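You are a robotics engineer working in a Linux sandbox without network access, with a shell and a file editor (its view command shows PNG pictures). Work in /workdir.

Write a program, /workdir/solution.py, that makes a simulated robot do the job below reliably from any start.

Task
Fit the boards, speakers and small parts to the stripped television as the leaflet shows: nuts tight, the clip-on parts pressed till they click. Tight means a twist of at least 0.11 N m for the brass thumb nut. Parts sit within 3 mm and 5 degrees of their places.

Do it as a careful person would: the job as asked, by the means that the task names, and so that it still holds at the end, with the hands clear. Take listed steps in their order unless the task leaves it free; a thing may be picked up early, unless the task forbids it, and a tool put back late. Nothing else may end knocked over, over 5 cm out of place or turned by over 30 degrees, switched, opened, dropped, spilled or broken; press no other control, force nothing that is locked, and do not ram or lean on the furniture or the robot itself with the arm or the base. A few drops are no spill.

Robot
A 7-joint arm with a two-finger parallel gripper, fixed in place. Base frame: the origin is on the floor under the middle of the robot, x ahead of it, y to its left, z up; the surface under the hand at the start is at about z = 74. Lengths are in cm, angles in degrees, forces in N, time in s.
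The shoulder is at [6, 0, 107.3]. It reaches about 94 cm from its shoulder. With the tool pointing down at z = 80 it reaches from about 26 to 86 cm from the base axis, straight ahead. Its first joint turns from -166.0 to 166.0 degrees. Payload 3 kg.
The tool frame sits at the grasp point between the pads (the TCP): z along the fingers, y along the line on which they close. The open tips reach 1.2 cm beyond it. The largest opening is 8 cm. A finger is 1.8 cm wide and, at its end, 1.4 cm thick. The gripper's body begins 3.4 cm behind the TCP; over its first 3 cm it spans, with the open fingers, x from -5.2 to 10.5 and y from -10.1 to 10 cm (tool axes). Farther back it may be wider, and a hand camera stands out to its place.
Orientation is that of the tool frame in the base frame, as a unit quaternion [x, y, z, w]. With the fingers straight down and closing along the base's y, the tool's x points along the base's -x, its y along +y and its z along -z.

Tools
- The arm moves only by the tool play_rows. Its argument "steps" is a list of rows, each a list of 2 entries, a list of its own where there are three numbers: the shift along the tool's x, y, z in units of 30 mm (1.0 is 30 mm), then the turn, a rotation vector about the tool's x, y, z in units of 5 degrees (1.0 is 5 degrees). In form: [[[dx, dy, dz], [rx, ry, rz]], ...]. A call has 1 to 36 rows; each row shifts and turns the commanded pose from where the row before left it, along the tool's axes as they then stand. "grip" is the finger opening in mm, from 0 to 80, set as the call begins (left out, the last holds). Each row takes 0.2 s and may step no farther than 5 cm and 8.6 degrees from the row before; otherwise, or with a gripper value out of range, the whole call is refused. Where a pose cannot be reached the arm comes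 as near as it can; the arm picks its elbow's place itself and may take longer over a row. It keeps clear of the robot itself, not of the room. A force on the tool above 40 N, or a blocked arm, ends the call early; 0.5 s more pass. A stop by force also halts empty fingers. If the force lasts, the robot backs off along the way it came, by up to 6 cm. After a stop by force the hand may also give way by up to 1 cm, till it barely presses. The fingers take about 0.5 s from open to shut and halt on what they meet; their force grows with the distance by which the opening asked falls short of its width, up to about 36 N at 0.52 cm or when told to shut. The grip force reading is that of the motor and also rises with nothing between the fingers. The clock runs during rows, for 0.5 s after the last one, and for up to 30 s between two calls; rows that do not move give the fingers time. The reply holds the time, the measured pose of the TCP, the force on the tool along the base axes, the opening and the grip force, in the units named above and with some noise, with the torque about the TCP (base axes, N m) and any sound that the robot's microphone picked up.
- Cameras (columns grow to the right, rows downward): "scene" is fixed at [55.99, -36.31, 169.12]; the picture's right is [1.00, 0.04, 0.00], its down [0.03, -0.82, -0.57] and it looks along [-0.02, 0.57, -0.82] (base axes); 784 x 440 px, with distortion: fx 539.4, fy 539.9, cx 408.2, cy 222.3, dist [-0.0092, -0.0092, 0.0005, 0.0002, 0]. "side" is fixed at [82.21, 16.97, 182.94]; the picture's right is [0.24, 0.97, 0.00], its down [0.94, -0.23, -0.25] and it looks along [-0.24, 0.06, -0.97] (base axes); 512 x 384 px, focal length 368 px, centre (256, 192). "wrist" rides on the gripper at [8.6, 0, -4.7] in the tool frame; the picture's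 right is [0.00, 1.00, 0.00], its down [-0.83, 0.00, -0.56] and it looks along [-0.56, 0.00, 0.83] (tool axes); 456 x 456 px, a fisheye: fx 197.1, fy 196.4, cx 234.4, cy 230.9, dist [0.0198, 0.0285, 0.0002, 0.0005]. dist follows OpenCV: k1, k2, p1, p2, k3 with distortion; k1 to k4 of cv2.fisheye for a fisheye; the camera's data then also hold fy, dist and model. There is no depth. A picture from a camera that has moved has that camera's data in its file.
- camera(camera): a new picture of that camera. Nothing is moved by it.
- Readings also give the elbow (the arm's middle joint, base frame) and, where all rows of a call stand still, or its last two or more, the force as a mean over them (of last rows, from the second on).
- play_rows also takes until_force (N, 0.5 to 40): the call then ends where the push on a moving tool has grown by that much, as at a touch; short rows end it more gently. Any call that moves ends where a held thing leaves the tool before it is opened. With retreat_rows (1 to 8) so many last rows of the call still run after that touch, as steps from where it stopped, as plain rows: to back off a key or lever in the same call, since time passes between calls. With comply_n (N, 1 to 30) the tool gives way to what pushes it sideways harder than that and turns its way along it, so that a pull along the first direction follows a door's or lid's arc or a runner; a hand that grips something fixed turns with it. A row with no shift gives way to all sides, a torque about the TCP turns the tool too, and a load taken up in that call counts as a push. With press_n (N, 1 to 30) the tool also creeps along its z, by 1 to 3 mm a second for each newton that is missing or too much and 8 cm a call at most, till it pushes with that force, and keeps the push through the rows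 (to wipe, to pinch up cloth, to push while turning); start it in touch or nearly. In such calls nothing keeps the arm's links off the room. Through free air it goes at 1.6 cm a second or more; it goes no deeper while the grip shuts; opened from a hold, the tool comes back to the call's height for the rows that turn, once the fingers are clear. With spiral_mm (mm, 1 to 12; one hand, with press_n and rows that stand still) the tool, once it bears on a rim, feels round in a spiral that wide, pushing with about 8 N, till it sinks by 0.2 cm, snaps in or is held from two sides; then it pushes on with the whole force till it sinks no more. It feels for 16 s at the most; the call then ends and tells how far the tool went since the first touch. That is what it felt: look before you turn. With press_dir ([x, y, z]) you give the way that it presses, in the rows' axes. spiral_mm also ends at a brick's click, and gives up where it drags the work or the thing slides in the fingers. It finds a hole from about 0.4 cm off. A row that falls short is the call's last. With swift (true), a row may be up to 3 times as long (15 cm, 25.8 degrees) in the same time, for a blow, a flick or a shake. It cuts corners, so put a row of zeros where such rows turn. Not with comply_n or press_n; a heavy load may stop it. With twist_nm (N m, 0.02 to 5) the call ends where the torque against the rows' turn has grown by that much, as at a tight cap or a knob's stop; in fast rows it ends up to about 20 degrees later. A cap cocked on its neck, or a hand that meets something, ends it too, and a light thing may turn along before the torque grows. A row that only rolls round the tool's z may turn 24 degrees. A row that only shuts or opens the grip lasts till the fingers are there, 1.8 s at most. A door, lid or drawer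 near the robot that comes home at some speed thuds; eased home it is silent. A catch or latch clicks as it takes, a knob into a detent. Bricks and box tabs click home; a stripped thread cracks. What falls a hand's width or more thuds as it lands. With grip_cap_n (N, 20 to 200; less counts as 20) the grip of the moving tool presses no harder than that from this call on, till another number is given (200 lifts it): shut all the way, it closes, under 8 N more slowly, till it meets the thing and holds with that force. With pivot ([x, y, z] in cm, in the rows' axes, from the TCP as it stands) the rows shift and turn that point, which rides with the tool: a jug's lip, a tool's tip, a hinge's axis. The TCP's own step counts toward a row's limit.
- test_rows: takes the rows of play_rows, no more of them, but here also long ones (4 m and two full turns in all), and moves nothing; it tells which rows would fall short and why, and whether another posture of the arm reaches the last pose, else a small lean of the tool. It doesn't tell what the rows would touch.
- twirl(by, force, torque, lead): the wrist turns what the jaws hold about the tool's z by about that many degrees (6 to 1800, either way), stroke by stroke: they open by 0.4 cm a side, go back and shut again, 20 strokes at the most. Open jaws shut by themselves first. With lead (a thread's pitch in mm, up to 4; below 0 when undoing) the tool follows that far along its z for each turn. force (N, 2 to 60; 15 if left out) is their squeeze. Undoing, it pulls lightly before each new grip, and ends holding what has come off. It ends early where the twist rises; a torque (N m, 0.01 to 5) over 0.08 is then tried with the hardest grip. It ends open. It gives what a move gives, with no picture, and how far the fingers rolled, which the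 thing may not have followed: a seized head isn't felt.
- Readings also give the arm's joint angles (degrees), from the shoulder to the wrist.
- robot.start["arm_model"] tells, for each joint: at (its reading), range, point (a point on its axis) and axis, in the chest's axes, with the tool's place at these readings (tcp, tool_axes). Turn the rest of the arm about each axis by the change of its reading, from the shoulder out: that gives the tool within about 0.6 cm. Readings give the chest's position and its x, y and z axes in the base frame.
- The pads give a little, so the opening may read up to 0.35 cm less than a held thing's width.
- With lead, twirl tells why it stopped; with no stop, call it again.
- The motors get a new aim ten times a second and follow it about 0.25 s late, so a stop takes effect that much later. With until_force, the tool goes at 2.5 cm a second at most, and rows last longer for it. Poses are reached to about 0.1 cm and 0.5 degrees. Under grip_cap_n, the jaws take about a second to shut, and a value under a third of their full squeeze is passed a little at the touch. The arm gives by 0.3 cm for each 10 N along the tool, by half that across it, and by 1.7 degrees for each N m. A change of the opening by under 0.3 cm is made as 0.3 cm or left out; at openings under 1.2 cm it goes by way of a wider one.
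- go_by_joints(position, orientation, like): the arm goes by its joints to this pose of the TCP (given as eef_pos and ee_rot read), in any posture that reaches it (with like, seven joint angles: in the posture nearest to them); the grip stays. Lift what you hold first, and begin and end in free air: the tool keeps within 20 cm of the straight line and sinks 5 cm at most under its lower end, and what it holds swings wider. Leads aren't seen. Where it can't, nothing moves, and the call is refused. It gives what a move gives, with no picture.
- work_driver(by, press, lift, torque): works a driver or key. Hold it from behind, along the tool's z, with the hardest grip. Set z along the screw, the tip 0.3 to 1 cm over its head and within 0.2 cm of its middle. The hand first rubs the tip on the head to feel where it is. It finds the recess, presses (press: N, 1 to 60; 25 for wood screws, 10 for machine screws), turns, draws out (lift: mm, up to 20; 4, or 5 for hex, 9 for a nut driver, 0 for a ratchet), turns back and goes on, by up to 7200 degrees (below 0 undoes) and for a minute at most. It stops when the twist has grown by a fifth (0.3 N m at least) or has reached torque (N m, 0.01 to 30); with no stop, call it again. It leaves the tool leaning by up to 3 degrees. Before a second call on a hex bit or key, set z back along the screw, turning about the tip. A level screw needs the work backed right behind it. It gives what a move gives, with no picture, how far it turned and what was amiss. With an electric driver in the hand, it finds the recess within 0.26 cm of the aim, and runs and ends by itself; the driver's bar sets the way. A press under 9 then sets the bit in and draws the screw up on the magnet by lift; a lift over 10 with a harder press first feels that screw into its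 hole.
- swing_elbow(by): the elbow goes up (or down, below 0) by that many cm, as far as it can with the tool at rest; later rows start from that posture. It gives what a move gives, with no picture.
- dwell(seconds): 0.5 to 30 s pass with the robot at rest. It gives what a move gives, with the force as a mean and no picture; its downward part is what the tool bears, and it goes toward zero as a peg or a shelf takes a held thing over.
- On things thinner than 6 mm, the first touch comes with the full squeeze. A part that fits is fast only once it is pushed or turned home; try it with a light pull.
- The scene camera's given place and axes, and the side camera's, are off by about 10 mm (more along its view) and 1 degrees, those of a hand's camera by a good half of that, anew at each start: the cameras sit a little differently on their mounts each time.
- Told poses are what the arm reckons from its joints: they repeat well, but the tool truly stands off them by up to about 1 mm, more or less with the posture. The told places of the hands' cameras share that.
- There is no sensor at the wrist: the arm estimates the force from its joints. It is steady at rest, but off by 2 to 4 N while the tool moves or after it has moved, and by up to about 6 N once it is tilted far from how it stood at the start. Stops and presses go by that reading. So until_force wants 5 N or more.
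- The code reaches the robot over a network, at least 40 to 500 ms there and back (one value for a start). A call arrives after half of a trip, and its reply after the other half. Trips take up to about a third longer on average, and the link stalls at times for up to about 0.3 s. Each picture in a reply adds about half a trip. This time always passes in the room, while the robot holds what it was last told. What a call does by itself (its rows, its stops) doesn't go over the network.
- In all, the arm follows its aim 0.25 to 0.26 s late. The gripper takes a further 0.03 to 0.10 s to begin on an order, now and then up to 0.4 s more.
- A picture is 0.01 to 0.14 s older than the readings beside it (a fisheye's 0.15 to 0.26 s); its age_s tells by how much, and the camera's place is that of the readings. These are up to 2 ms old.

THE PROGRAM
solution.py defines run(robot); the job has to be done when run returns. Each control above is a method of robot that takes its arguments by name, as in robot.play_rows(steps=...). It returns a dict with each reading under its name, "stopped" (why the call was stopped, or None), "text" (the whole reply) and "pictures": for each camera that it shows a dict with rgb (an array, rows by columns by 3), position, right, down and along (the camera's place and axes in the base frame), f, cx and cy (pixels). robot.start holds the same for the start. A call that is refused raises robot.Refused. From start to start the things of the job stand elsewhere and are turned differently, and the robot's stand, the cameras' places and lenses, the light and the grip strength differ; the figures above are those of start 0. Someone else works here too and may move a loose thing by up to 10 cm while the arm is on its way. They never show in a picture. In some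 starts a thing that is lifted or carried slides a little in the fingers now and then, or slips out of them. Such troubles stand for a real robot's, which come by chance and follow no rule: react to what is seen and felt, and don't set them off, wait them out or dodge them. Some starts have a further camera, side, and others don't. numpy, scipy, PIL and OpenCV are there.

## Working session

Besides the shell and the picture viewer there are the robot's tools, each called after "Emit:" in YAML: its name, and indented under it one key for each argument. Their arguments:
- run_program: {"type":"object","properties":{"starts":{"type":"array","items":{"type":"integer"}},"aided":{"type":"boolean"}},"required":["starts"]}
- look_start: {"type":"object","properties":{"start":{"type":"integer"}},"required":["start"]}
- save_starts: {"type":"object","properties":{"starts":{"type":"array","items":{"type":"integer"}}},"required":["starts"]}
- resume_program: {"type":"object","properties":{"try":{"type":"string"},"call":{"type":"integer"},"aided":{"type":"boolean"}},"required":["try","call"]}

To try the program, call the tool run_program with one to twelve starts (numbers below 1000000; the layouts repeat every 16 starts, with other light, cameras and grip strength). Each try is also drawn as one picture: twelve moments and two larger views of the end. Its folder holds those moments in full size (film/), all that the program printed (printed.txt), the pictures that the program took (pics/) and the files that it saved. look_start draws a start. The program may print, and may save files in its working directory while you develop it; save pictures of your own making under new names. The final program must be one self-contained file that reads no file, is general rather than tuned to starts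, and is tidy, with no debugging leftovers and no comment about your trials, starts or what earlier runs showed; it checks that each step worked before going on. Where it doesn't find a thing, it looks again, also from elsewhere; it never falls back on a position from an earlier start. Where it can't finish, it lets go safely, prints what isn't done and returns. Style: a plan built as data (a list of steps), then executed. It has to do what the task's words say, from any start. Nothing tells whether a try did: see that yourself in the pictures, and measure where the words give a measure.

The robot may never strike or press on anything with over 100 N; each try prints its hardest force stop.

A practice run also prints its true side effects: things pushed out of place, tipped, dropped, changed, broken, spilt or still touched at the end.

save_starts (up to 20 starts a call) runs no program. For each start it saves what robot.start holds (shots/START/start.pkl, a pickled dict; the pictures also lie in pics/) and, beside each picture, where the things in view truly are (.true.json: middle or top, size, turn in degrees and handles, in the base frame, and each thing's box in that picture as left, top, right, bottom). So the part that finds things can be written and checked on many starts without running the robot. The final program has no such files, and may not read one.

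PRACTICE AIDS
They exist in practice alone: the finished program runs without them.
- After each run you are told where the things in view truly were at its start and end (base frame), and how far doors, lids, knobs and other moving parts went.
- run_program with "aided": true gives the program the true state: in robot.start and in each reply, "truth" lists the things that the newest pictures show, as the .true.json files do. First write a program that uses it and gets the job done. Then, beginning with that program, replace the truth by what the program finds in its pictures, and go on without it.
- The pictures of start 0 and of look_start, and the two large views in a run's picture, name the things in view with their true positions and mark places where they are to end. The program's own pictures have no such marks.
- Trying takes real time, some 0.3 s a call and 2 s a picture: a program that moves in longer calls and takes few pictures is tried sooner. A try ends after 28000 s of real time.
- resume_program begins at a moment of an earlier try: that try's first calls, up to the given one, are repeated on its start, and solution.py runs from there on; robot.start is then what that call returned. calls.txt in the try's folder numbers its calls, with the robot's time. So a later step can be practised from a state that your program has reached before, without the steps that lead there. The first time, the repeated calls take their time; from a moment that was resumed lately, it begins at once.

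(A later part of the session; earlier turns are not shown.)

```bash
cd /workdir; cat dev/m7_find.py dev/m8_handle.py; cat dev/x_rec.py dev/t.py
```

```text
# ---------------------------------------------------------------- keeping track of the parts

LIKELY = 0.45   # the score of a part's pose that will do if no better turns up


class Finder(Scout):
    """Knows where the loose parts lie, and looks for them again when they are not there."""

    def __init__(self, robot):
        super().__init__(robot)
        self.views = []   # the latest close views

    def enter(self, kinds, views):
        """Enter a part for each of a list of kinds, the bulkiest first, where the views suggest that it lies."""
        world = self.world
        for kind in sorted(dict.fromkeys(kinds), key=lambda kind: -kind.solid.bulk):
            count = kinds.count(kind)
            seen = [s.T for s in world.search(kind, views, count + 6) if self.within_reach(s.centre)]
            world.parts += [Part(kind, T) for T in (seen + [None] * count)[:count]]

    def take_stock(self, kinds, views):
        """Find out where the parts lie. The larger ones could be in the hand's way, so each gets a close look."""
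        self.enter([kind for kind in kinds if kind.solid.bulk > 8], views)
        for again, part in itertools.product((False, True), self.world.parts):
            if part.T is None or not again:
                with contextlib.suppress(Trouble):
                    self.locate(part)
        self.enter([kind for kind in kinds if kind.solid.bulk <= 8], views)

    def within_reach(self, spot):
        return np.linalg.norm((spot - self.arm.shoulder)[:2]) < 95

    def look_at(self, part, count=3, views=()):
        return self.look_round(part.centre, 9.5 + 1.1 * part.kind.solid.radius, count, views)

    def inspect(self, part):
        """Look closely where a part is thought to be; gives the score of the pose found, 0 if there is none."""
        self.views = []
        for count in (3, 4, 5):
            self.views = self.look_at(part, count, self.views)
            best, score, margin = self.world.identify(part, self.views)
            log("identify", part.kind.name, f"{score:.2f}/{best.share:.2f}/{margin:.2f}", err(part.kind, best.T))  #dev
            if score < 0.35 or best.share < 0.15:
                return 0
            part.T = best.T
            if not self.world.vacant(part.kind, part.centre):
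                return score / 2
            if margin > 0.05 and score > LIKELY and best.share > 0.22:
                break
        return score * (best.share > 0.22)

    def leads(self, part):
        """Poses at which a part may be, from ever wider searches."""
        world, kind = self.world, part.kind
        if part.T is not None:
            last = part.centre
            yield part.T
            wider = self.views + self.look_round(last, 22, 2, slants=(33, 15))
            yield from [s.T for s in world.search(kind, wider, 6, [part], last, 14) if s.share > 0.1][:2]
        views = self.survey(whole=True)
        yield from [s.T for s in world.search(kind, views, 10, [part]) if self.within_reach(s.centre)][:4]

    def locate(self, part, doubt=0):
        """Find a part and its exact pose; the more doubt there is, the better a pose must score to end the search."""
        highest, likeliest = LIKELY, None
        for T in self.leads(part):
            part.T = T
            score = self.inspect(part)
            if score > part.kind.sure + doubt:
                return self.refine_neighbours(part)
            if score > highest:
                highest, likeliest = score, part.T
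        part.T = likeliest
        if likeliest is None:
            raise Trouble(f"the {part.kind.name} is nowhere to be found")

    def refine_neighbours(self, part):
        """Use the close views of a part for the poses of the loose parts round it."""
        for other in self.world.parts:
            if other is not part and other.T is not None and not other.fitted:
                if other.kind.solid.distance(apply(inverse(other.T), [part.centre]))[0] < part.kind.solid.radius + 4.5:
                    best, score, _ = self.world.identify(other, self.views)
                    if score > LIKELY and best.share > 0.15:
                        other.T = best.T
# ---------------------------------------------------------------- taking parts up and putting them down

STANDOFF = 3   # from here the hand comes at a part along its fingers
TOUCH = 6      # the least force that tells of a touch
LIGHT = 4      # the force with which to feel round without tipping a long, thin part
EMPTY = 0.15   # an opening under this holds nothing
SEEN = 0.2     # the share of its edges that a part shows at the least where it is


class Handler(Finder):
    """Takes parts, puts them down and turns them upright."""

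    def __init__(self, robot):
        super().__init__(robot)
        self.way = self.width = None   # by which the held part was taken, and the opening then

    def feel(self):
        if self.held and self.arm.opening < EMPTY:
            raise Trouble(f"the {self.held.kind.name} slipped out of the fingers")

    def check_hold(self):
        """The pads sink in more when a part slides toward their tips; out of a deep grip that is too far to go on."""
        self.feel()
        pinch = self.way.grip.pinch
        depth = TIP - apply(self.in_hand, pinch.mid + pinch.face)[:, 2].min()
        log("hold", round(depth, 2), round(self.width - self.arm.opening, 2))  #dev
        if self.arm.opening < self.width - 0.025 and depth > 1.1:
            self.in_hand = raised(self.in_hand, depth - 0.6)
            raise Trouble(f"the {self.held.kind.name} has slid down between the fingers")

    def move(self, goal, **options):
        """A short straight move; whether it got there."""
        arrived = self.arm.go(goal, **options)
        self.feel()
        return arrived

    def creep(self, goal):
        """Come down to a pose in short moves, each of which steers out what the joints' friction has left."""
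        for left in (0.6, 0.3, 0):
            self.move(raised(goal, left))

    def pick(self, part, way):
        """Take a part with the grip of a way and lift it; False, with the hand drawn back, if it is fast."""
        arm, kind, grip = self.arm, part.kind, way.grip
        self.travel(way.start @ grip.G @ pose(-STANDOFF * Z), grip=round(10 * grip.opening, 1))
        spread = np.array([0.05, 0.05, 0.03, 0.3, 0.3, 1])
        seen = fit([arm.look()], kind.solid, way.start, self.world.scene(part), spread, about=pose(part.centre))
        log("pick", desc(way), f"share {seen.share:.2f} moved", (apply(seen.T, kind.solid.centre) - part.centre).round(2))  #dev
        if seen.share < 0.12:
            raise Trouble(f"the {kind.name} is no longer where it was")
        goal, back = seen.T @ grip.G, arm.tool
        for left in (1.8, 0.7, 0):
            if not arm.go(goal @ pose(-left * Z), step=0.3, until_force=TOUCH + 2) and gap(arm.tool, goal)[0] > 0.25:
                log("blocked", gap(arm.tool, goal)[0], arm.force)  #dev
                arm.go(back)
                part.failures.append(goal)
                raise Trouble(f"the fingers met something on their way to the {kind.name}")
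        arm.grip(0)
        log("shut", arm.opening, "for", round(grip.pinch.width, 2), six(inverse(goal) @ arm.tool), arm.reply["finger_force"])  #dev
        if not max(grip.pinch.width - 0.3, EMPTY) < arm.opening < grip.pinch.width + 0.15:
            arm.grip(grip.opening)
            arm.go(back)
            part.failures.append(goal)
            raise Trouble(f"the fingers did not shut on the {kind.name} as meant")
        off = inverse(arm.tool) @ goal
        self.in_hand = pose(off[:3, 3] * (1, 0, 1)) @ inverse(grip.G)
        self.held, self.width, taken = part, arm.opening, arm.tool
        self.way = way._replace(start=taken @ self.in_hand)
        if not self.move(raised(taken, 2.5), step=0.5, until_force=2 * TOUCH) and gap(arm.tool, taken)[0] < 1.5:
            log("stuck", gap(arm.tool, taken)[0], said(arm))  #dev
            self.move(taken)
            self.let_go()
            return False
        self.check_hold()
        return True

    def see_held(self, view):
        """Correct the held part's pose in the hand: it may have slid along the fingers or swung between them."""
        self.feel()
        part, scene = self.held, self.world.scene(self.held)
        spread, fits = np.array([0.03, 0.04, 0.06, 0.4, 1.2, 0.4]), []
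        for slide, swung in itertools.product((0, 0.2, -0.2, 0.45, -0.45), (0, 5, -5, 11, -11)):
            T = view.tool @ pose(slide * Z, turn(Y, swung)) @ self.in_hand
            seen = fit([view], part.kind.solid, T, scene, spread, (3, 2), about=view.tool)
            fits.append((seen.share * (1 - 0.25 * abs(slide)) / (1.5 if swung else 1), seen))
        best = max(fits, key=lambda pair: pair[0])[1]
        log("held", f"{fits[0][1].share:.2f}>{best.share:.2f}", six(inverse(view.tool) @ best.T @ inverse(self.in_hand)), err(part.kind, best.T))  #dev
        if best.share > SEEN:
            self.in_hand = inverse(view.tool) @ best.T
        part.T = view.tool @ self.in_hand

    def let_go(self):
        """Open the fingers and draw them back."""
        arm, part = self.arm, self.held
        part.T, self.held = arm.tool @ self.in_hand, None
        arm.grip(self.way.grip.opening)
        log("open", arm.force, arm.sounds)  #dev
        arm.go(arm.tool @ pose(-STANDOFF * Z), step=0.8)

    def set_down(self, T):
        """Put the held part down in a pose on the bench."""
        goal = T @ inverse(self.in_hand)
        self.travel(raised(goal, 1.9), rest=2)
        self.creep(raised(goal, 1.2))
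        self.move(raised(goal, -1.5), step=0.15, until_force=TOUCH)
        log("set down", round(self.arm.tool[2, 3] - goal[2, 3], 2), self.arm.force)  #dev
        if self.arm.tool[2, 3] > goal[2, 3] + 0.7:
            self.arm.press(LIGHT, spiral_mm=3)
            log("felt down", (self.arm.tool - goal)[:3, 3].round(2), said(self.arm))  #dev
        self.let_go()

    def topple(self, part, path, opening):
        """Push a lying part over onto its foot."""
        self.travel(raised(path[0], STANDOFF), rest=2, grip=round(10 * opening, 1))
        if self.move(path[0], step=0.3, until_force=TOUCH + 2):
            self.arm.play([row for A, B in zip(path, path[1:]) for row in self.arm.rows([B], 0.5, 8, start=A)])
            part.T = shifted(part.T, (path[-1] - path[1])[:3, 3] * (1, 1, 0))
        log("toppled", said(self.arm))  #dev
        self.move(raised(self.arm.tool, STANDOFF))

    def push(self, part):
        """Push a part that cannot be taken to where it can; whether there was a way to."""
        arm, plan = self.arm, Planner(self.world, self.arm.linkage, part).to_push()
        if plan:
            start, shift = plan
            self.travel(raised(start, 2), rest=2, grip=0)
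            if self.move(start, step=0.2, until_force=TOUCH + 2):
                self.move(shifted(start, shift), step=0.4, until_force=2 * TOUCH)
                part.T = shifted(part.T, (arm.tool - start)[:3, 3] * (1, 1, 0))
            else:
                part.failures.append(start)
            log("pushed", (self.world.frame[:3, :3].T @ shift).round(1), round(angle(start[:3, 2], -Z)), (arm.tool[:3, 3] - start[:3, 3] - shift).round(1), said(arm))  #dev
            self.move(raised(arm.tool, STANDOFF))
        return bool(plan)

    def regain(self):
        """After a mishap: lift the hand, and put back what it still holds or note where that fell."""
        arm, part = self.arm, self.held
        if part and arm.opening < EMPTY:
            part.T, self.held = arm.tool @ self.in_hand, None
            skin = apply(part.T, part.kind.skin)
            part.T = raised(part.T, (self.world.floor(skin) - skin[:, 2]).max())
        arm.go(raised(arm.tool, 2))
        if self.held:
            try:
                self.see_held(self.look_from(raised(self.way.start, 2.5) @ inverse(self.in_hand)))
                self.set_down(self.way.start)
            except Trouble:
                if arm.opening > EMPTY:
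                    arm.go(raised(arm.tool, -12), step=0.4, until_force=TOUCH)
                self.let_go()

    def shift(self, part, way):
        if not self.pick(part, way):
            raise Trouble(f"the {part.kind.name} does not come up")
        self.set_down(way.goal)

    def bring_on(self, part, near):
        """Turn a part more upright or put it out in the open; whether there was a way to."""
        planner = Planner(self.world, self.arm.linkage, part)
        way, nudge = planner.to_bench(near), planner.to_topple()
        if nudge and not (way and turns_left(way.goal) < turns_left(way.start) - 0.3):
            self.topple(part, *nudge)
        elif way:
            self.shift(part, way)
        return bool(way or nudge)

    def make_room(self, part, room):
        """Take away the nearest loose part that lies within some room round a part; whether there was one."""
        def away(other):
            return other.kind.solid.distance(apply(inverse(other.T), [part.centre]))[0] - part.kind.solid.radius

        others = [p for p in self.world.parts if p is not part and p.T is not None and not p.fitted and away(p) < room]
        for other in sorted((p for p in others if p.kind is not SOCKET_PLATE), key=away):
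            self.locate(other)
            if away(other) > room or self.bring_on(other, self.world.frame[:3, 3]):
                part.failures.clear()
                return True
        return False
import pickle, time, traceback, re
np.set_printoptions(precision=2,suppress=True,linewidth=200)
REC=None
class Recorder:
    "development only: keeps picture data and truth"
    def __init__(s,robot):
        global REC; REC=s
        s.r=robot; s.start=robot.start; s.Refused=robot.Refused; s.pics=[]; s.truth=[]; s.tag=''; s.last=robot.start; s.times={}; s.n=0; s.t0=time.time(); s.states=[]; s.S=None; s.replies=[]
    def __getattr__(s,name):
        f=getattr(s.r,name)
        def call(**kw):
            t=time.time(); s.n+=1; d=f(**kw); a=s.times.setdefault(name,[0,0]); a[0]+=1; a[1]+=time.time()-t
            if isinstance(d,str): return d
            if 'eef_pos' in d: s.last=d; s.replies.append((s.n,name,{k:v for k,v in kw.items() if k!='steps'},len(kw.get('steps',())),d['text']))
            if name=='camera':
                p={k:v for k,v in d['pictures'][kw['camera']].items() if k!='rgb'}; s.truth=d.get('truth') or []; S=s.S
                st=S and S.world and dict(parts=[(q.kind.name,q.T,q.fitted) for q in S.world.parts],frame=S.world.chassis,held=S.held and S.world.parts.index(S.held),in_hand=S.in_hand)
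                s.pics.append(dict(n=s.n,tag=s.tag,pic=p,pos=s.last['eef_pos'],rot=s.last['ee_rot'],w=s.last['gripper_width'],t=s.last['t'],truth=d.get('truth'),state=st))
            return d
        return call
    def save(s):
        S=s.S; W=S.world
        pickle.dump(dict(pics=s.pics,replies=s.replies,TV=W.frame,mount=S.arm.mount,leaf=W.fixed[2][1],parts=[(q.kind.name,q.T,q.fitted) for q in W.parts]),open('log.pkl','wb'))
class Abort(BaseException): pass
BUGS=[]
def log(*a):
    with open('dev.txt','a') as f: print(f"{REC.n:4d} {REC.last['t']:5.0f}",*a,file=f)
    if any('Traceback' in str(x) for x in a):
        BUGS.append(1)
        if len(BUGS)==3: raise Abort
def six(D): return np.r_[D[:3,3].round(2),Rotation.from_matrix(D[:3,:3]).as_rotvec(degrees=True).round(1)]
def said(arm):
    r=arm.reply; std={'stopped','text','t','eef_pos','ee_rot','contact_force','moment','gripper_width','finger_force','joint angles','elbow','chest position','chest axes','pictures','truth'}
    return f"F{arm.force.round(0)} w{arm.opening} {r['stopped'] or ''} {({k:v for k,v in r.items() if k not in std} or '')}"
def desc(way):
    g=way.grip; A=way.start@g.G
    return f"ax{'XYZ'[g.pinch.axis.argmax()]} o{g.opening:.1f} G{g.G[:3,3].round(1)} sl{angle(g.G[:3,2],-Z):.0f} tilt{angle(A[:3,2],-Z):.0f} c{way.cost:.2f}"
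def err(kind,T):
    c=apply(T,kind.solid.centre); key={'thumb nut':'nut','cable saddle':'saddle','key block':'key','socket plate':'plate'}.get(kind.name,kind.name)
    tr=[t for t in REC.truth if key in t['name']]
    if not tr: return f"t{angle(T[:3,2],Z):.0f}"
    t=min(tr,key=lambda t:np.linalg.norm(c-t['centre'])); return f"t{angle(T[:3,2],Z):.0f}/{t['tilt']} e{(c-t['centre']).round(1)}"
import sys,glob,pickle,time
src=''.join(open(f).read() for f in sorted(glob.glob('/workdir/dev/m[0-9]*_*.py')))
exec(compile(src,'/workdir/v/all.py','exec')); open('/workdir/v/all.py','w').write(src)
from PIL import Image
np.set_printoptions(precision=3,suppress=True,linewidth=170)
def gam(I,g=.6): return (255*(np.clip(I,0,255)/255.)**g).astype(np.uint8)
def grid(I,n,fn='/workdir/v/a.png'):
    I=list(I)
    while len(I)%n: I.append(np.zeros_like(I[0]))
    Image.fromarray(np.vstack([np.hstack(I[i:i+n]) for i in range(0,len(I),n)])).save(fn)
def load(path,mount=None):
    D=pickle.load(open(path,'rb')); V=[]
    for p in D['pics']:
        v=View(p['pic'],pose(p['pos'],Rotation.from_quat(p['rot']).as_matrix()),p['w'],np.zeros(9) if mount is None else mount); v.tag=p['tag']; v.truth=p['truth']; v.t=p['t']; V.append(v)
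    return D,V
def survey(s): return load(f'/workdir/runs/00{7 if s<8 else 8}_start{s}/log.pkl')
def truths(V):
    return list({(t['name'],tuple(t['centre'])):t for v in V for t in v.truth or []}.values())
def ortho(v,T,x0,x1,y0,y1,step):
    return cv2.remap(v.rgb,v.project(plane_grid(T,x0,x1,y0,y1,step)).astype(np.float32),None,cv2.INTER_CUBIC)[::-1].copy()
def load_old(path,mount=np.zeros(9)):
    V=[]
    for l in pickle.load(open(path,'rb')):
        v=View(l['pic'],pose(l['p'],l['R']),l['w'],mount); v.tag=l['tag']; V.append(v)
    return V
def rule(img,x0,y1,step,every=1):
    "draws a cm grid on an ortho picture"
    img=img.copy(); h,w=img.shape[:2]; ov=img.copy()
    for x in np.arange(math.ceil(x0),x0+w*step,every):
        c=int(round((x-x0)/step)); ov[:,c:c+1]=(0,255,255); cv2.putText(img,f'{x:g}',(c+2,12),0,.42,(255,255,0),1)
    for y in np.arange(math.floor(y1),y1-h*step,-every):
        r=int(round((y1-y)/step))-1; ov[r:r+1]=(0,255,255); cv2.putText(img,f'{y:g}',(2,r-2),0,.42,(255,255,0),1)
    return cv2.addWeighted(img,.8,ov,.2,0)
def crop(v,P,half,n=300):
    z=unit(P-v.eye); x=np.cross(z,Z); x=unit(x) if np.linalg.norm(x)>.25 else unit(-v.T[:3,0]-z*(-v.T[:3,0]@z)); y=np.cross(z,x)
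    g=np.linspace(-half,half,n); Q=P+g[None,:,None]*x+g[:,None,None]*y
    img=gam(cv2.remap(v.rgb,v.project(Q).astype(np.float32),None,cv2.INTER_CUBIC)); d=np.linalg.norm(P-v.eye)
    def to(W):
        r=W-v.eye; k=d/(r@z); return np.stack([(r@x)*k,(r@y)*k],-1)/half*(n-1)/2+(n-1)/2
    return img,to
def overlay(v,solid,T,P=None,half=None,n=300,others=(),col=(255,0,255)):
    P=apply(T,(solid.low+solid.high)/2) if P is None else P
    half=half or np.linalg.norm(solid.high-solid.low)/2*1.05
    img,to=crop(v,P,half,n); m=Marks(v,solid,T,list(others),2,spacing=1.5)
    for q in to(apply(T,m.points)): cv2.circle(img,(int(q[0]*16),int(q[1]*16)),9,col,-1,cv2.LINE_AA,4)
    return img
def fit_dims(solid,items,reach=2.0,tol=.5,sig=.15):
    "items: (view,T,others). refits the ends of each piece"
    n=len(solid.pieces); H=np.zeros((n,6,6)); Ms=[]
    for v,T,o in items:
        m=Marks(v,solid,T,o,reach)
        if not len(m.points): continue
        W=apply(T,m.points); G=np.stack([((v.project(W+.001*T[:3,a])-v.project(W))*m.across).sum(1)/.001 for a in range(3)],1)
        t=(m.points-solid.mid[m.piece])/solid.half[m.piece]
        Ms.append((m.piece,np.hstack([G,G*t]),m.errors(T),m.weight))
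    pc,J,e,w=(np.concatenate(a) for a in zip(*Ms)); out=[]
    for k,p in enumerate(solid.pieces):
        s=pc==k; B=np.eye(6)
        if p[2]>=0:
            a,b=[i+3 for i in range(3) if i!=p[2]]; B[b,a]=1; B=np.delete(B,b,1)
        Jk=J[s]@B; x=np.zeros(B.shape[1])
        for _ in range(8):
            r=e[s]+Jk@x; ww=w[s]/(1+(r/tol)**2)**2
            x=x-np.linalg.solve(Jk.T@(Jk*ww[:,None])+np.eye(len(x))/sig**2,Jk.T@(ww*r)+x/sig**2)
        x=B@x; mid=solid.mid[k]+x[:3]; half=np.maximum(solid.half[k]+x[3:],.005)
        out.append((p[0],np.array([mid-half,mid+half]),p[2]))
    return Solid(out)
def dump(solid):
    for k,p in enumerate(solid.pieces):
        m,h=solid.mid[k],solid.half[k]
        print(f"{k:2d} {p[0]:8s}{'BOX' if p[2]<0 else 'cyl'} c({m[0]:.2f},{m[1]:.2f}) s({2*h[0]:.2f},{2*h[1]:.2f}) z({m[2]-h[2]:.2f},{m[2]+h[2]:.2f})")
def calib_dev(V,solid,T,mount,reaches=(10,6,3,2),intr=1):
    sp=np.array([.6,.6,.6,.012,.012,.012,.004*intr+1e-6,1.5*intr+1e-4,1.5*intr+1e-4, 2,2,.5,.002,.002,.05]); x=np.r_[mount,np.zeros(6)]
    for reach in reaches:
        for v in V: v.correct(x[:9])
        M=[Marks(v,solid,T@twist(x[9:]),[],reach,spacing=3) for v in V]
        def err(x):
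            for v in V: v.correct(x[:9])
            Tx=T@twist(x[9:]); return np.concatenate([m.errors(Tx) for m in M])
        w=np.concatenate([m.weight for m in M]); x,cov=adjust(err,w,x,sp,reach/3)
    e=err(x); return x[:9],T@twist(x[9:]),np.median(abs(e[w>.5]))
def joint_fit(make,P,sets,reach,tol,sig=.15,msig=None,psig=None,spacing=2.5,verbose=False):
    """make(P)->Solid; P dict of shape numbers; sets: dicts V,T,mount[,x0,others,z]. One linearisation."""
    names=list(P); S=make(P); n=len(names)
    dS=[]
    for k in names:
        S2=make({**P,k:P[k]+.01}); dS.append(np.hstack([S2.mid-S.mid,S2.half-S.half])/.01)
    dS=np.array(dS).reshape(n,len(S.mid),6)
    msig=np.array([.6,.6,.6,.012,.012,.012,.004,1.5,1.5]) if msig is None else np.array(msig)
    psig=np.array([2,2,.5,.002,.002,.05]) if psig is None else np.array(psig)
    N=n+15*len(sets); Js=[];es=[];ws=[]
    for i,q in enumerate(sets):
        T=q['T']
        for v in q['V']:
            v.correct(q['mount']); m=Marks(v,S,T,q.get('others',[]),reach,spacing)
            if not len(m.points): continue
            W=apply(T,m.points); p0=v.project(W); e=m.errors(T)
            G=np.stack([((v.project(W+.001*T[:3,a])-p0)*m.across).sum(1)/.001 for a in range(3)],1)
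            t=(m.points-S.mid[m.piece])/S.half[m.piece]
            J=np.zeros((len(e),n+15)); J[:,:n]=np.einsum('ik,nik->in',np.hstack([G,G*t]),dS[:,m.piece])
            J[:,n:n+3]=G; J[:,n+3:n+6]=np.cross(m.points,G)
            for a in range(9):
                d=np.eye(9)[a]*1e-4; v.correct(q['mount']+d); J[:,n+6+a]=(m.errors(T)-e)/1e-4
            v.correct(q['mount']); Js.append((i,J,e,m.weight))
    sp=np.concatenate([[sig.get(k,sig['*']) if isinstance(sig,dict) else sig for k in names]]+[np.r_[q.get('psig',psig),msig] for q in sets])
    x0=np.concatenate([np.zeros(n)]+[np.r_[np.zeros(6),q['mount'] if msig[0]>.01 else np.zeros(9)] for q in sets]); x=np.zeros(N)
    for _ in range(7):
        H=np.diag(1/sp**2); g=(x+x0)/sp**2; R=[]
        for i,J,e,w in Js:
            ix=np.r_[:n,n+15*i:n+15*i+15]; r=e+J@x[ix]; ww=w/(1+(r/tol)**2)**2; R.append(r[w>.5])
            H[np.ix_(ix,ix)]+=J.T@(J*ww[:,None]); g[ix]+=J.T@(ww*r)
        x=x-np.linalg.solve(H,g)
    sd=np.sqrt(np.diag(np.linalg.inv(H)))
    for i,q in enumerate(sets):
        y=x[n+15*i:n+15*i+15]; q['T']=q['T']@twist(y[:6]); q['mount']=q['mount']+y[6:]
        for v in q['V']: v.correct(q['mount'])
    P={k:P[k]+x[j] for j,k in enumerate(names)}
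    if verbose: print('med',round(np.median(abs(np.concatenate(R))),3),' '.join(f'{k}={P[k]:.2f}'+('?' if sd[j]>.03 else '') for j,k in enumerate(names)))
    return P
def close0():
    P,Q=pickle.load(open('/workdir/v/tv2.pkl','rb')); return load_old('/workdir/runs/006_start0/log.pkl',Q[0][1]),Q[0][0]@pose((0,.26,0)),Q[0][1]
def seeing(V,P,n=4,rmax=205):
    return sorted([v for v in V if np.linalg.norm(v.project(P)-v.c)<rmax and v.project(P)[1]<330],key=lambda v:np.linalg.norm(v.eye-P))[:n]
def calibrated(s):
    TV,mount=pickle.load(open('/workdir/v/cal16.pkl','rb'))[s]; D,V=survey(s)
    for v in V: v.correct(mount)
    return TV,V
KN={'nylon spacer':SPACER,'brass thumb nut':NUT,'green main board':MAIN_BOARD,'blue timing board':TIMING_BOARD,'black heat sink':HEAT_SINK,'brown supply board':SUPPLY_BOARD,'tin shield':SHIELD,'small speaker':SPEAKER,'white mains inlet':INLET}
def kind_of(name): return KN.get(name) or (SADDLE if 'saddle' in name else KEY_BLOCK if 'key' in name else SOCKET_PLATE if 'plate' in name else None)
def colour_stats(items,fn=None):
    "items: (view,scene)"
    C={}
    for v,scene in items:
        e=Evidence(v,scene,SPACER); px=np.stack(np.meshgrid(np.arange(0,456,2),np.arange(0,456,2)),-1)
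        d,s,n,th=cast_scene([(hand_in_view(v.opening),v.tool)]+scene,v.eye,v.rays(px.reshape(-1,2)+0.)); s=s.reshape(228,228); th=th.reshape(228,228); up=n[:,2].reshape(228,228)>.6
        ok=(cv2.erode(s.astype(np.float32),np.ones((3,3)))==cv2.dilate(s.astype(np.float32),np.ones((3,3))))&in_picture(v,px)&(d.reshape(228,228)<32)&(th>0)
        for k in np.unique(s[ok]):
            for t in np.unique(th[ok&(s==k)]):
                nm=next((q.name for q in ALLK if q.solid is scene[t-1][0]),'static')
                for u in (0,1):
                    c=e.colours[::2,::2][ok&(s==k)&(up==u)&(th==t)]
                    if len(c): C.setdefault((STUFFS[k],nm,u),[]).append(c[np.random.permutation(len(c))[:300]])
    for k in sorted(C):
        c=np.concatenate(C[k])
        if len(c)<40: continue
        m=np.median(c,0); o=c-m; b=o.mean(1); h=np.sqrt(((o-b[:,None])**2).sum(1))
        print(f'{k[0]:9s}{k[1]:14s}{"up" if k[2] else "side":5s}',len(c),(np.exp(m)-10).round(0),'b 5/95 %.2f %.2f  h50 %.3f h90 %.3f'%(*np.percentile(b,[5,95]),*np.percentile(h,[50,90])))
ALLK=[MAIN_BOARD,SUPPLY_BOARD,TIMING_BOARD,SHIELD,SPEAKER,SOCKET_PLATE,HEAT_SINK,KEY_BLOCK,INLET,SADDLE,NUT,SPACER]
COUNT={SPEAKER:2,SADDLE:2,NUT:4,SPACER:4}
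K={k.name:k for k in ALLK}
def inspected(path):
    D=pickle.load(open(path+'/log.pkl','rb')); D,V=load(path+'/log.pkl',D['mount']); W=World(D['TV']); W.fixed.append((LEAFLET.solid,D['leaf']))
    W.parts=[Part(K[n],T) for n,T in D['parts']]
    return W,V
def truth_of(V,kind,P):
    tr=[t for v in V[::-1] for t in v.truth or [] if kind_of(t['name']) is kind]
    return min(tr,key=lambda t:np.linalg.norm(np.array(t['centre'])-P)) if tr else None
def log(*a): pass
def err(*a): return ''
class Run:
    "a recorded try: R.view(n) is the picture of call n, R.world(n) the program's world then"
    def __init__(s,name):
        s.path='/workdir/runs/'+name; s.D=pickle.load(open(s.path+'/log.pkl','rb')); s.P={p['n']:p for p in s.D['pics'] if p['pic']['f']<300}
        s.files=dict(zip(s.P,sorted(glob.glob(s.path+'/pics/*_wrist.png'),key=lambda f:int(f.split('/')[-1].split('_')[0]))[1:]))
    def view(s,n):
        n=max(k for k in s.P if k<=n); p=s.P[n]
        v=View(dict(p['pic'],rgb=np.array(Image.open(s.files[n]).convert('RGB'))),pose(p['pos'],Rotation.from_quat(p['rot']).as_matrix()),p['w'],s.D['mount']); v.truth=p['truth']; v.tag=p['tag']; v.state=p['state']; v.n=n; return v
    def world(s,n):
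        st=s.P[max(k for k in s.P if k<=n)]['state']; W=World(st.get('frame',s.D['TV'])); W.fixed.append((LEAFLET.solid,s.D['leaf']))
        for name,T,f in st['parts']: W.parts.append(Part(K[name],T)); W.parts[-1].fitted=f
        return W
    def text(s,n): return [r for r in s.D['replies'] if r[0]==n][0]
def first_views(name,count=11):
    "the calibration views of a try, its mount and its chassis"
    path='/workdir/runs/'+name; D=pickle.load(open(path+'/log.pkl','rb'))
    if 'n' in D['pics'][0]: R=Run(name); V=[R.view(n) for n in sorted(R.P)[:count+2]]
    else: V=load(path+'/log.pkl',D['mount'])[1][:count+2]
    return V,D['mount'],D['TV']
```

```bash
cd /workdir; export OMP_NUM_THREADS=1 OPENBLAS_NUM_THREADS=1; cat dev/c_ms.py; python dev/lg.py 028_start113 55 110 | cut -c1-200 | head -50; cat dev/m5_hand.py
```

```text
exec(open('/workdir/dev/t.py').read())
from multiprocessing import Pool
import re,os
np.set_printoptions(precision=2,suppress=True)
def one(name):
    R=Run(name); out=[]; k=-1; ns=sorted(R.P)
    for l in open(R.path+'/dev.txt'):
        m=re.match(r' *\d+ +\d+ == (\d+)',l)
        if m: k=int(m[1])
        m=re.match(r' *(\d+) +\d+ check (\S+) \[([^\]]*)\]',l)
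        if m:
            n=int(m[1]); V=[R.view(q) for q in [q for q in ns if q<=n][-2:]]; W=R.world(n); step=PLAN[k]; seat=W.chassis@pose(step.place)
            p=min((p for p in W.parts if p.kind is step.kind and p.fitted),key=lambda p:np.linalg.norm(p.T[:3,3]-seat[:3,3])); W.follow_chassis(V); sc=W.scene(p)
            free=max((fit(V,p.kind.solid,G,sc,np.array([.15]*3+[3]*3),(5,3,2)) for G in (p.T,raised(p.T,.35))),key=lambda f:f.share)
            r=[fit(V,p.kind.solid,raised(p.T,d),sc,np.array([.03,.03,.003,.05,.05,.3]),(3,2)) for d in (0,-.25,-.4)]
            o=inverse(p.T)@free.T
            out.append((step.kind.name,name,n,free.share,o[2,3],angle(o[:3,2],Z),*[f.share/max(free.share,.01) for f in r]))
    return out
def log(*a): pass
def six(D): return np.zeros(6)
if __name__=='__main__':
    names=[d.split('/')[-1] for d in sorted(glob.glob('/workdir/runs/02[48]_*')+glob.glob('/workdir/runs/023_start1*')) if os.path.exists(d+'/log.pkl')]
    with Pool(2) as p: A=sum(p.map(one,names),[])
    pickle.dump(A,open('/workdir/v/ms.pkl','wb'))
    for kind in dict.fromkeys(a[0] for a in A):
        B=np.array([a[3:] for a in A if a[0]==kind]); q=lambda c,ps:np.quantile(B[:,c],ps)
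        print(kind,len(B),'share',q(0,[0,.5]),'z',q(1,[0,.05,.95,1]),'tilt',q(2,[.95,1]),'tight',q(3,[0,.05,.5]),'.25 high',q(4,[.5,.95,1]),'.4',q(5,[.5,1]))
# 028_start113
# ---------------------------------------------------------------- the hand's bulk

TIP, FINGER_WIDTH, PAD_WIDTH = 1.2, 1.8, 1.3
FINGER_STEPS = ((1.4, TIP), (1.75, 0.6), (2.2, -0.4), (2.7, -1.3))   # thickness, and how far ahead it reaches


def crust(xs, ys, zs, step=0.9):
    """Points over the faces of a box."""
    ticks = [np.linspace(a, b, math.ceil((b - a) / step) + 1) for a, b in (xs, ys, zs)]
    points = np.stack(np.meshgrid(*ticks), -1).reshape(-1, 3)
    return points[((points == points.min(0)) | (points == points.max(0))).any(1)]


BODY = np.vstack([crust((-2.2, 2.2), (-10.2, 10.2), (-4.5, -3.4)), crust((-5.2, 3.3), (-10.2, 10.2), (-10, -4.5), 1.2),
                  crust((3.3, 9.9), (-1.8, 1.8), (-9, -5.1)), crust((-6, 6), (-8, 8), (-28, -10), 3)])
SHUT = np.vstack([crust((-1, 1), (-thick, thick), (reach - 0.5, reach), 0.5) for thick, reach in FINGER_STEPS])


def finger_points(opening):
    return np.array([(x, side * (opening / 2 + y), z) for side in BOTH for x in (-0.9, 0, 0.9)
                     for y, z in ((0, TIP),) + FINGER_STEPS])


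def bulk(opening):
    return np.vstack([BODY, finger_points(opening)])


# ---------------------------------------------------------------- choosing a grip

LEANS = (0, 12, -12, 22, -22, -28, 33, -33, -38, 41, -43, 46, 50)   # degrees about the closing line; above 0 the camera is up
ROOMS = ((0.6, 0.3, 0), (0.4, 0.2, 0.15), (0.25, 0.1, 0.5))   # gap beside each pad, clearance, and the cost of so little
TOPPLING = ((-0.6, -1.1), (0, -1.1), (1.2, -0.4), (3.2, -0.1))   # the fingertips' way past a top edge: ahead and up
CATCH = 0.9   # how far under a part's top the fingertips reach to push it along
PUSH_LEANS = [*itertools.product((0, 15, 28, 36, 43), [0]), *itertools.product((12, 24), (-90, -45, 45, 90))]   # how far, and which way
ALONG = np.linspace(0, 1, 25)[:, None, None]

Grip = collections.namedtuple("Grip", "pinch G opening cost")   # G: the tool's pose in the part's frame
Way = collections.namedtuple("Way", "start grip goal cost")     # the part's pose before and after


def settle_fingers(pinch, axes, scene):
    """The best grip with given axes of the tool that keeps the fingers off a scene, all in the part's frame."""
    T = pose(pinch.mid, axes)
    xs, ys = np.arange(-3, 3.01, 0.1), np.arange(0.06, 3.7, 0.1)
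    grid = np.stack(np.meshgrid(xs, np.concatenate([ys, -ys]), [0]), -1)[:, :, 0]
    grid[..., 1] += np.sign(grid[..., 1]) * pinch.width / 2
    eye = apply(T, -1e4 * Z)
    depth = cast_scene(scene, eye, unit(apply(T, grid) - eye).reshape(-1, 3))[0]
    depth = depth.reshape(2, len(ys), len(xs)).min(0) - 1e4
    across, _, ahead = (pinch.face @ axes).T
    best = None
    for spare, clear, price in ROOMS:
        spare = min(spare, (8 - pinch.width) / 2)
        fronts = np.max([np.where(ys < thick + spare + clear, reach, -9) for thick, reach in FINGER_STEPS], 0)
        free = np.minimum(depth - fronts[:, None], 9).min(0)
        half = round((FINGER_WIDTH / 2 + clear) / 0.1)
        deepest = np.lib.stride_tricks.sliding_window_view(free, 2 * half + 1).min(1) - clear / 2 - 0.07
        x = xs[half:-half, None] + np.zeros(8)
        z = np.minimum(deepest[:, None], ahead.min() + 0.9) - np.arange(8) * 0.15
        abreast = abs(across - x[..., None]) < PAD_WIDTH / 2
        on_pad = abreast & (abs(ahead - z[..., None] - 0.3) < 0.9)
        share = on_pad.mean(-1) * pinch.area / min(pinch.area, 1.2) * (abreast.mean(-1) * np.ptp(across) > 0.35)
        cost = 2 * (1 - np.minimum(share, 0.8)) ** 2 - 0.1 * share + 0.15 * abs(x) + 0.03 * z + price + pinch.cost
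        at = np.unravel_index(cost.argmin(), cost.shape)
        if share[at] > 0.2 and (best is None or cost[at] < best.cost):
            best = Grip(pinch, T @ pose((x[at], 0, z[at])), pinch.width + 2 * spare, cost[at])
    return best


def approaches(part):
    """Each way to come at a part from above: its pose, the pinch, the tool's axes in its frame, and the lean."""
    for T in part.kind.twins(part.T):
        for pinch, side in itertools.product(part.kind.pinches, BOTH):
            closing = side * pinch.axis
            if abs(T[2, :3] @ closing) < 0.6 and (side > 0 or part.kind.folds or abs(T[2, 2]) < 0.9):
                down = -T[2, :3] * (pinch.axis == 0)
                down = np.sign(down) * (abs(down) == abs(down).max())
                for lean in LEANS:
                    yield T, pinch, np.array([np.cross(closing, down), closing, down]).T @ turn(Y, lean), lean


FLOOR = Solid([block("mat", 0, 0, 40, 40, (-1, 0))])


def turns_left(axes):
    """About how many quarter turns it takes to stand a part with these axes upright."""
    up = axes[2]
    return 2.5 * max(-up[2], 0) + 1.3 * abs(up[0]) + abs(up[1])


def on_floor(kind, axes):
    return pose(-Z * (kind.skin @ axes[2]).min(), axes)


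def tippings(part):
    """Each way to take a part and put it on a floor, with or without a quarter turn that the hand's lean all but makes."""
    kind, options = part.kind, []
    for (T, pinch, axes, lean), quarter in itertools.product(approaches(part), (0, 90, -90)):
        rest = downward(0) @ turn(Y, lean + quarter) @ axes.T
        if any(np.allclose(abs(rest[2]), abs(r[2]), atol=0.1) for r in kind.rests):
            for reached in LEANS if quarter or lean < -35 else [lean]:
                short = abs(lean + quarter - reached)
                goal = on_floor(kind, downward(0) @ turn(Y, reached) @ axes.T)
                cost = 3 * turns_left(rest) + short / 25 + (abs(lean) + abs(reached)) / 200
                drops = () if short > 25 else (0, 0.5) if quarter else (0,)
                options += [(cost + drop, T, pinch, axes, raised(goal, drop)) for drop in drops]
    return options


def next_picks(part):
    """Rough poses of the tool for tipping on a part that has been let go over a floor; none if it will stand upright."""
    up = part.T[:3, abs(part.T[2, :3]).argmax()]
    rest = on_floor(part.kind, Rotation.from_rotvec(swing(up * np.sign(up[2]), Z)).as_matrix() @ part.T[:3, :3])
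    rest = shifted(rest, -apply(rest, part.kind.solid.centre) * (1, 1, 0))
    options = tippings(Part(part.kind, rest)) if rest[2, 2] < 0.9 else []
    lowest = min((cost + pinch.cost for cost, _, pinch, _, _ in options), default=0)
    tools = [T @ pose(pinch.mid, axes) for cost, T, pinch, axes, _ in options if cost + pinch.cost < lowest + 0.05]
    return [raised(T, max(1.5 - T[2, 3], 0)) for T in tools[::len(tools) // 6 + 1]]


class Planner:
    """Chooses how to take a part and where it goes, within the arm's reach and clear of everything."""

    def __init__(self, world, linkage, part):
        self.world, self.linkage, self.part = world, linkage, part
        self.scene, self.relief = world.scene(part), world.relief(part)
        self.known = {}

    def strain(self, T):
        """The cost of bringing the tool to a pose along its z, and of lifting it from there."""
        if self.relief.clearance(apply(T, BODY)) < 0.3:
            return math.inf
        failed = sum(distance < 2 and degrees < 20 for distance, degrees in (gap(T, P) for P in self.part.failures))
        return max(self.linkage.strain(P) for P in (T, T @ pose(-3 * Z), raised(T, 3))) + 3 * failed

    def rough_strain(self, T):
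        key = T.round(2).tobytes()
            self.known[key] = self.linkage.strain(T @ pose(-1.6 * Z))

    def best(self, options, round_goal, strain_at_goal):
        """The cheapest of some (cost, pose of the part, pinch, axes of the tool, goal) whose fingers have room."""
        found, lowest = None, math.inf
        bounds = [cost + pinch.cost + self.rough_strain(T @ pose(pinch.mid, axes))
                  + (self.rough_strain(goal @ pose(pinch.mid, axes)) if round_goal is self.scene else 0)
                  for cost, T, pinch, axes, goal in options]
        for tried, k in enumerate(np.argsort(bounds)):
            if bounds[k] + 0.15 >= lowest or (found and tried > 300):
                break
            cost, T, pinch, axes, goal = options[k]
            scene = [(solid, inverse(T) @ P) for solid, P in self.scene + [(self.part.kind.solid, T)]]
            grip = settle_fingers(pinch, axes, scene + [(solid, inverse(goal) @ P) for solid, P in round_goal])
            if grip and cost + grip.cost < lowest:
                cost += grip.cost + self.strain(T @ grip.G) + strain_at_goal(goal @ grip.G)
                if cost < lowest:
                    found, lowest = Way(T, grip, goal, cost), cost
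        return found

    def to_seat(self, seat, steepest):
        """The way that takes the part to its seat in one go, with the tool no more aslant there than `steepest`."""
        kind, options = self.part.kind, []
        goals = kind.twins(seat)[::1 if kind.folds else 3]
        for T, pinch, axes, _ in approaches(self.part):
            slant = angle(axes[:, 2], -Z)
            if slant <= steepest:
                options += [(slant / 12 + gap(T, goal)[1] / 600, T, pinch, axes, goal) for goal in goals]
        return self.best(options, self.scene, self.strain)

    def to_floor(self, options):
        return self.best(options, [(FLOOR, pose())], lambda T: 0 if apply(T, BODY)[:, 2].min() > 0.5 else math.inf)

    def to_bench(self, near):
        """The way that sets the part down on an open piece of the mat, as much more upright as one go can make it."""
        options = tippings(self.part)
        for _ in range(3):
            way = self.to_floor(options)
            if not way:
                break
            goal = self.free_place(way.goal, way.grip.G, near)
            if goal is not None:
                return way._replace(goal=goal)
            options = [option for option in options if not np.allclose(option[-1][2], way.goal[2], atol=0.01)]
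        return None

    def to_topple(self):
        """The tool's poses for pushing a lying part over onto its foot with the fingers' sides, and their opening."""
        part = self.part
        skin, way = apply(part.T, part.kind.skin), unit(-part.T[:3, 2] * (1, 1, 0))
        edge = part.centre * (1, 1, 0) + way * ((skin - part.centre) @ way).min() + Z * skin[:, 2].max()
        opening = max(np.ptp(skin @ np.cross(way, Z)) - 5, 0)
        deepest = 0.25 - np.ptp(skin[:, 2])
        arc = [edge + way * (ahead - FINGER_WIDTH / 2) + Z * (TIP + max(up, deepest)) for ahead, up in TOPPLING]
        swept = np.vstack([skin + way * ahead + 0.2 * Z for ahead in (0, 2, 4)])
        paths = [[pose(place, downward(heading(way) + yaw)) for place in arc] for yaw in (0, 180)]
        path = min(paths, key=lambda path: sum(map(self.strain, path)))
        fingers = np.vstack([apply(T, finger_points(opening)) for T in path])
        if abs(part.T[2, 2]) < 0.2 and self.relief.clearance(np.vstack([swept, fingers])) > 0 and max(map(self.strain, path)) < 1:
            return path, opening
        return None

    def behind(self, axes, shift, aside):
        """The cost and the pose of the shut fingers, with given axes, behind the part's top for a push by `shift`."""
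        part, relief, ahead = self.part, self.relief, unit(shift)
        skin, fingers = apply(part.T, part.kind.skin), SHUT @ axes.T
        level = skin[:, 2].max() - CATCH
        crown, tips = skin[skin[:, 2] > level], fingers[fingers[:, 2] < fingers[:, 2].min() + CATCH]
        crown = crown[np.linalg.norm(crown - min(crown, key=lambda p: math.dist(p[:2], part.centre[:2])), axis=1) < 2.8]
        place = (crown.mean(0) - tips.mean(0)) * (1, 1, 0) + (level - tips[:, 2].min()) * Z
        place += ahead * ((crown @ ahead).min() - ((tips + place) @ ahead).max() - 0.4) + aside * np.cross(Z, ahead)
        swept = fingers + place + ALONG * shift
        rise = max((relief.heights[relief.cells(swept)] + 0.2 - swept[..., 2]).max(),
                   0.31 - relief.clearance(BODY @ axes.T + place + ALONG[::4] * shift).min(), 0)
        T = pose(place + rise * Z, axes)
        if rise > CATCH - 0.35 or part.kind.solid.distance(apply(inverse(part.T) @ T, SHUT)).min() < 0.15:
            return math.inf, T
        askew = abs(aside) + abs(ahead @ axes[:, 1]) + angle(axes[:, 2], -Z) / 40
        return rise + askew + max(self.strain(T), self.strain(shifted(T, shift))), T

    def to_push(self):
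        """A pose of the shut fingers behind the part, and the shift that brings it to where it can be taken."""
        part, relief, shoulder = self.part, self.relief, self.linkage.shoulder
        skin, outward = apply(part.T, part.kind.skin), heading(part.centre - shoulder)
        foot = skin[:, 2].min()
        lowest = min(foot, self.world.frame[2, 3] + MAT_TOP)
        room = distance_transform_edt((relief.heights > lowest - 0.3) & (relief.heights < foot + 0.3)) * relief.STEP
        tools = [turn(turn(Z, outward + toward) @ Y, -lean) @ downward(outward + roll)
                 for lean, toward in PUSH_LEANS for roll in range(90, 361, 15)]

        def drawback(shift):
            end = part.centre + shift
            return max(np.linalg.norm((end - shoulder)[:2]) - 62, 0) / 3 - min(room[relief.cells(end)], 8)

        fallback = None
        for shift in sorted((turn(Z, yaw) @ X * far for yaw in range(0, 360, 15) for far in (4, 7, 10)), key=drawback):
            swept = skin + 0.8 * unit(shift) + ALONG * shift
            if room[relief.cells(part.centre + shift)] > 1 and (relief.heights[relief.cells(swept)] < swept[..., 2] + 0.3).all():
                choices = (self.behind(axes, shift, aside) for axes in tools for aside in (0, -0.8, 0.8))
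                cost, T = min(choices, key=lambda pair: pair[0])
                if cost < math.inf:
                    if self.to_floor(tippings(Part(part.kind, shifted(part.T, shift)))):
                        return T, shift
                    if not fallback and drawback(shift) < drawback(0 * shift):
                        fallback = T, shift
        return fallback

    def free_place(self, lying, G, near):
        """A pose like `lying` on the open mat or on rails, where the tool can leave the part and take it again."""
        relief, kind, mat = self.relief, self.part.kind, self.world.frame[2, 3] + MAT_TOP
        lying = shifted(lying, -apply(lying, kind.solid.centre) * (1, 1, 0))
        room = distance_transform_edt(abs(relief.heights - mat) < 0.1)[::6, ::6] * relief.STEP
        spots = relief.grid[::6, ::6] * (1, 1, 0) + mat * Z
        open_enough = room > min(kind.solid.radius + 1, 6)
        spots, room = spots[open_enough], room[open_enough]
        if kind.solid.radius > 6:
            spots, room = np.vstack([spots, apply(self.world.frame, ON_RAILS)]), np.append(room, [9] * len(ON_RAILS))
        out = np.linalg.norm((spots - self.linkage.shoulder)[:, :2], axis=-1)
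        costs = (np.linalg.norm(spots - near, axis=-1) / 25 + abs(out - 52) / 12
                 + np.maximum(kind.solid.radius + 3 - room, 0))
        next_tools = next_picks(Part(kind, lying))
        found, lowest = None, math.inf
        for cost, spot in sorted(zip(costs, spots), key=lambda pair: pair[0]):
            for yaw in range(0, 360, 20) if cost + 0.1 < lowest else ():
                there = pose(spot, turn(Z, yaw))
                T = there @ lying
                if relief.clearance(np.vstack([apply(T @ G, finger_points(4)), apply(T, kind.skin) + 0.2 * Z])) > 0.05:
                    total = cost + self.strain(T @ G)
                    if total < lowest:
                        total += min((self.strain(there @ tool) for tool in next_tools), default=0)
                    if total < lowest:
                        found, lowest = T, total
        return found
```

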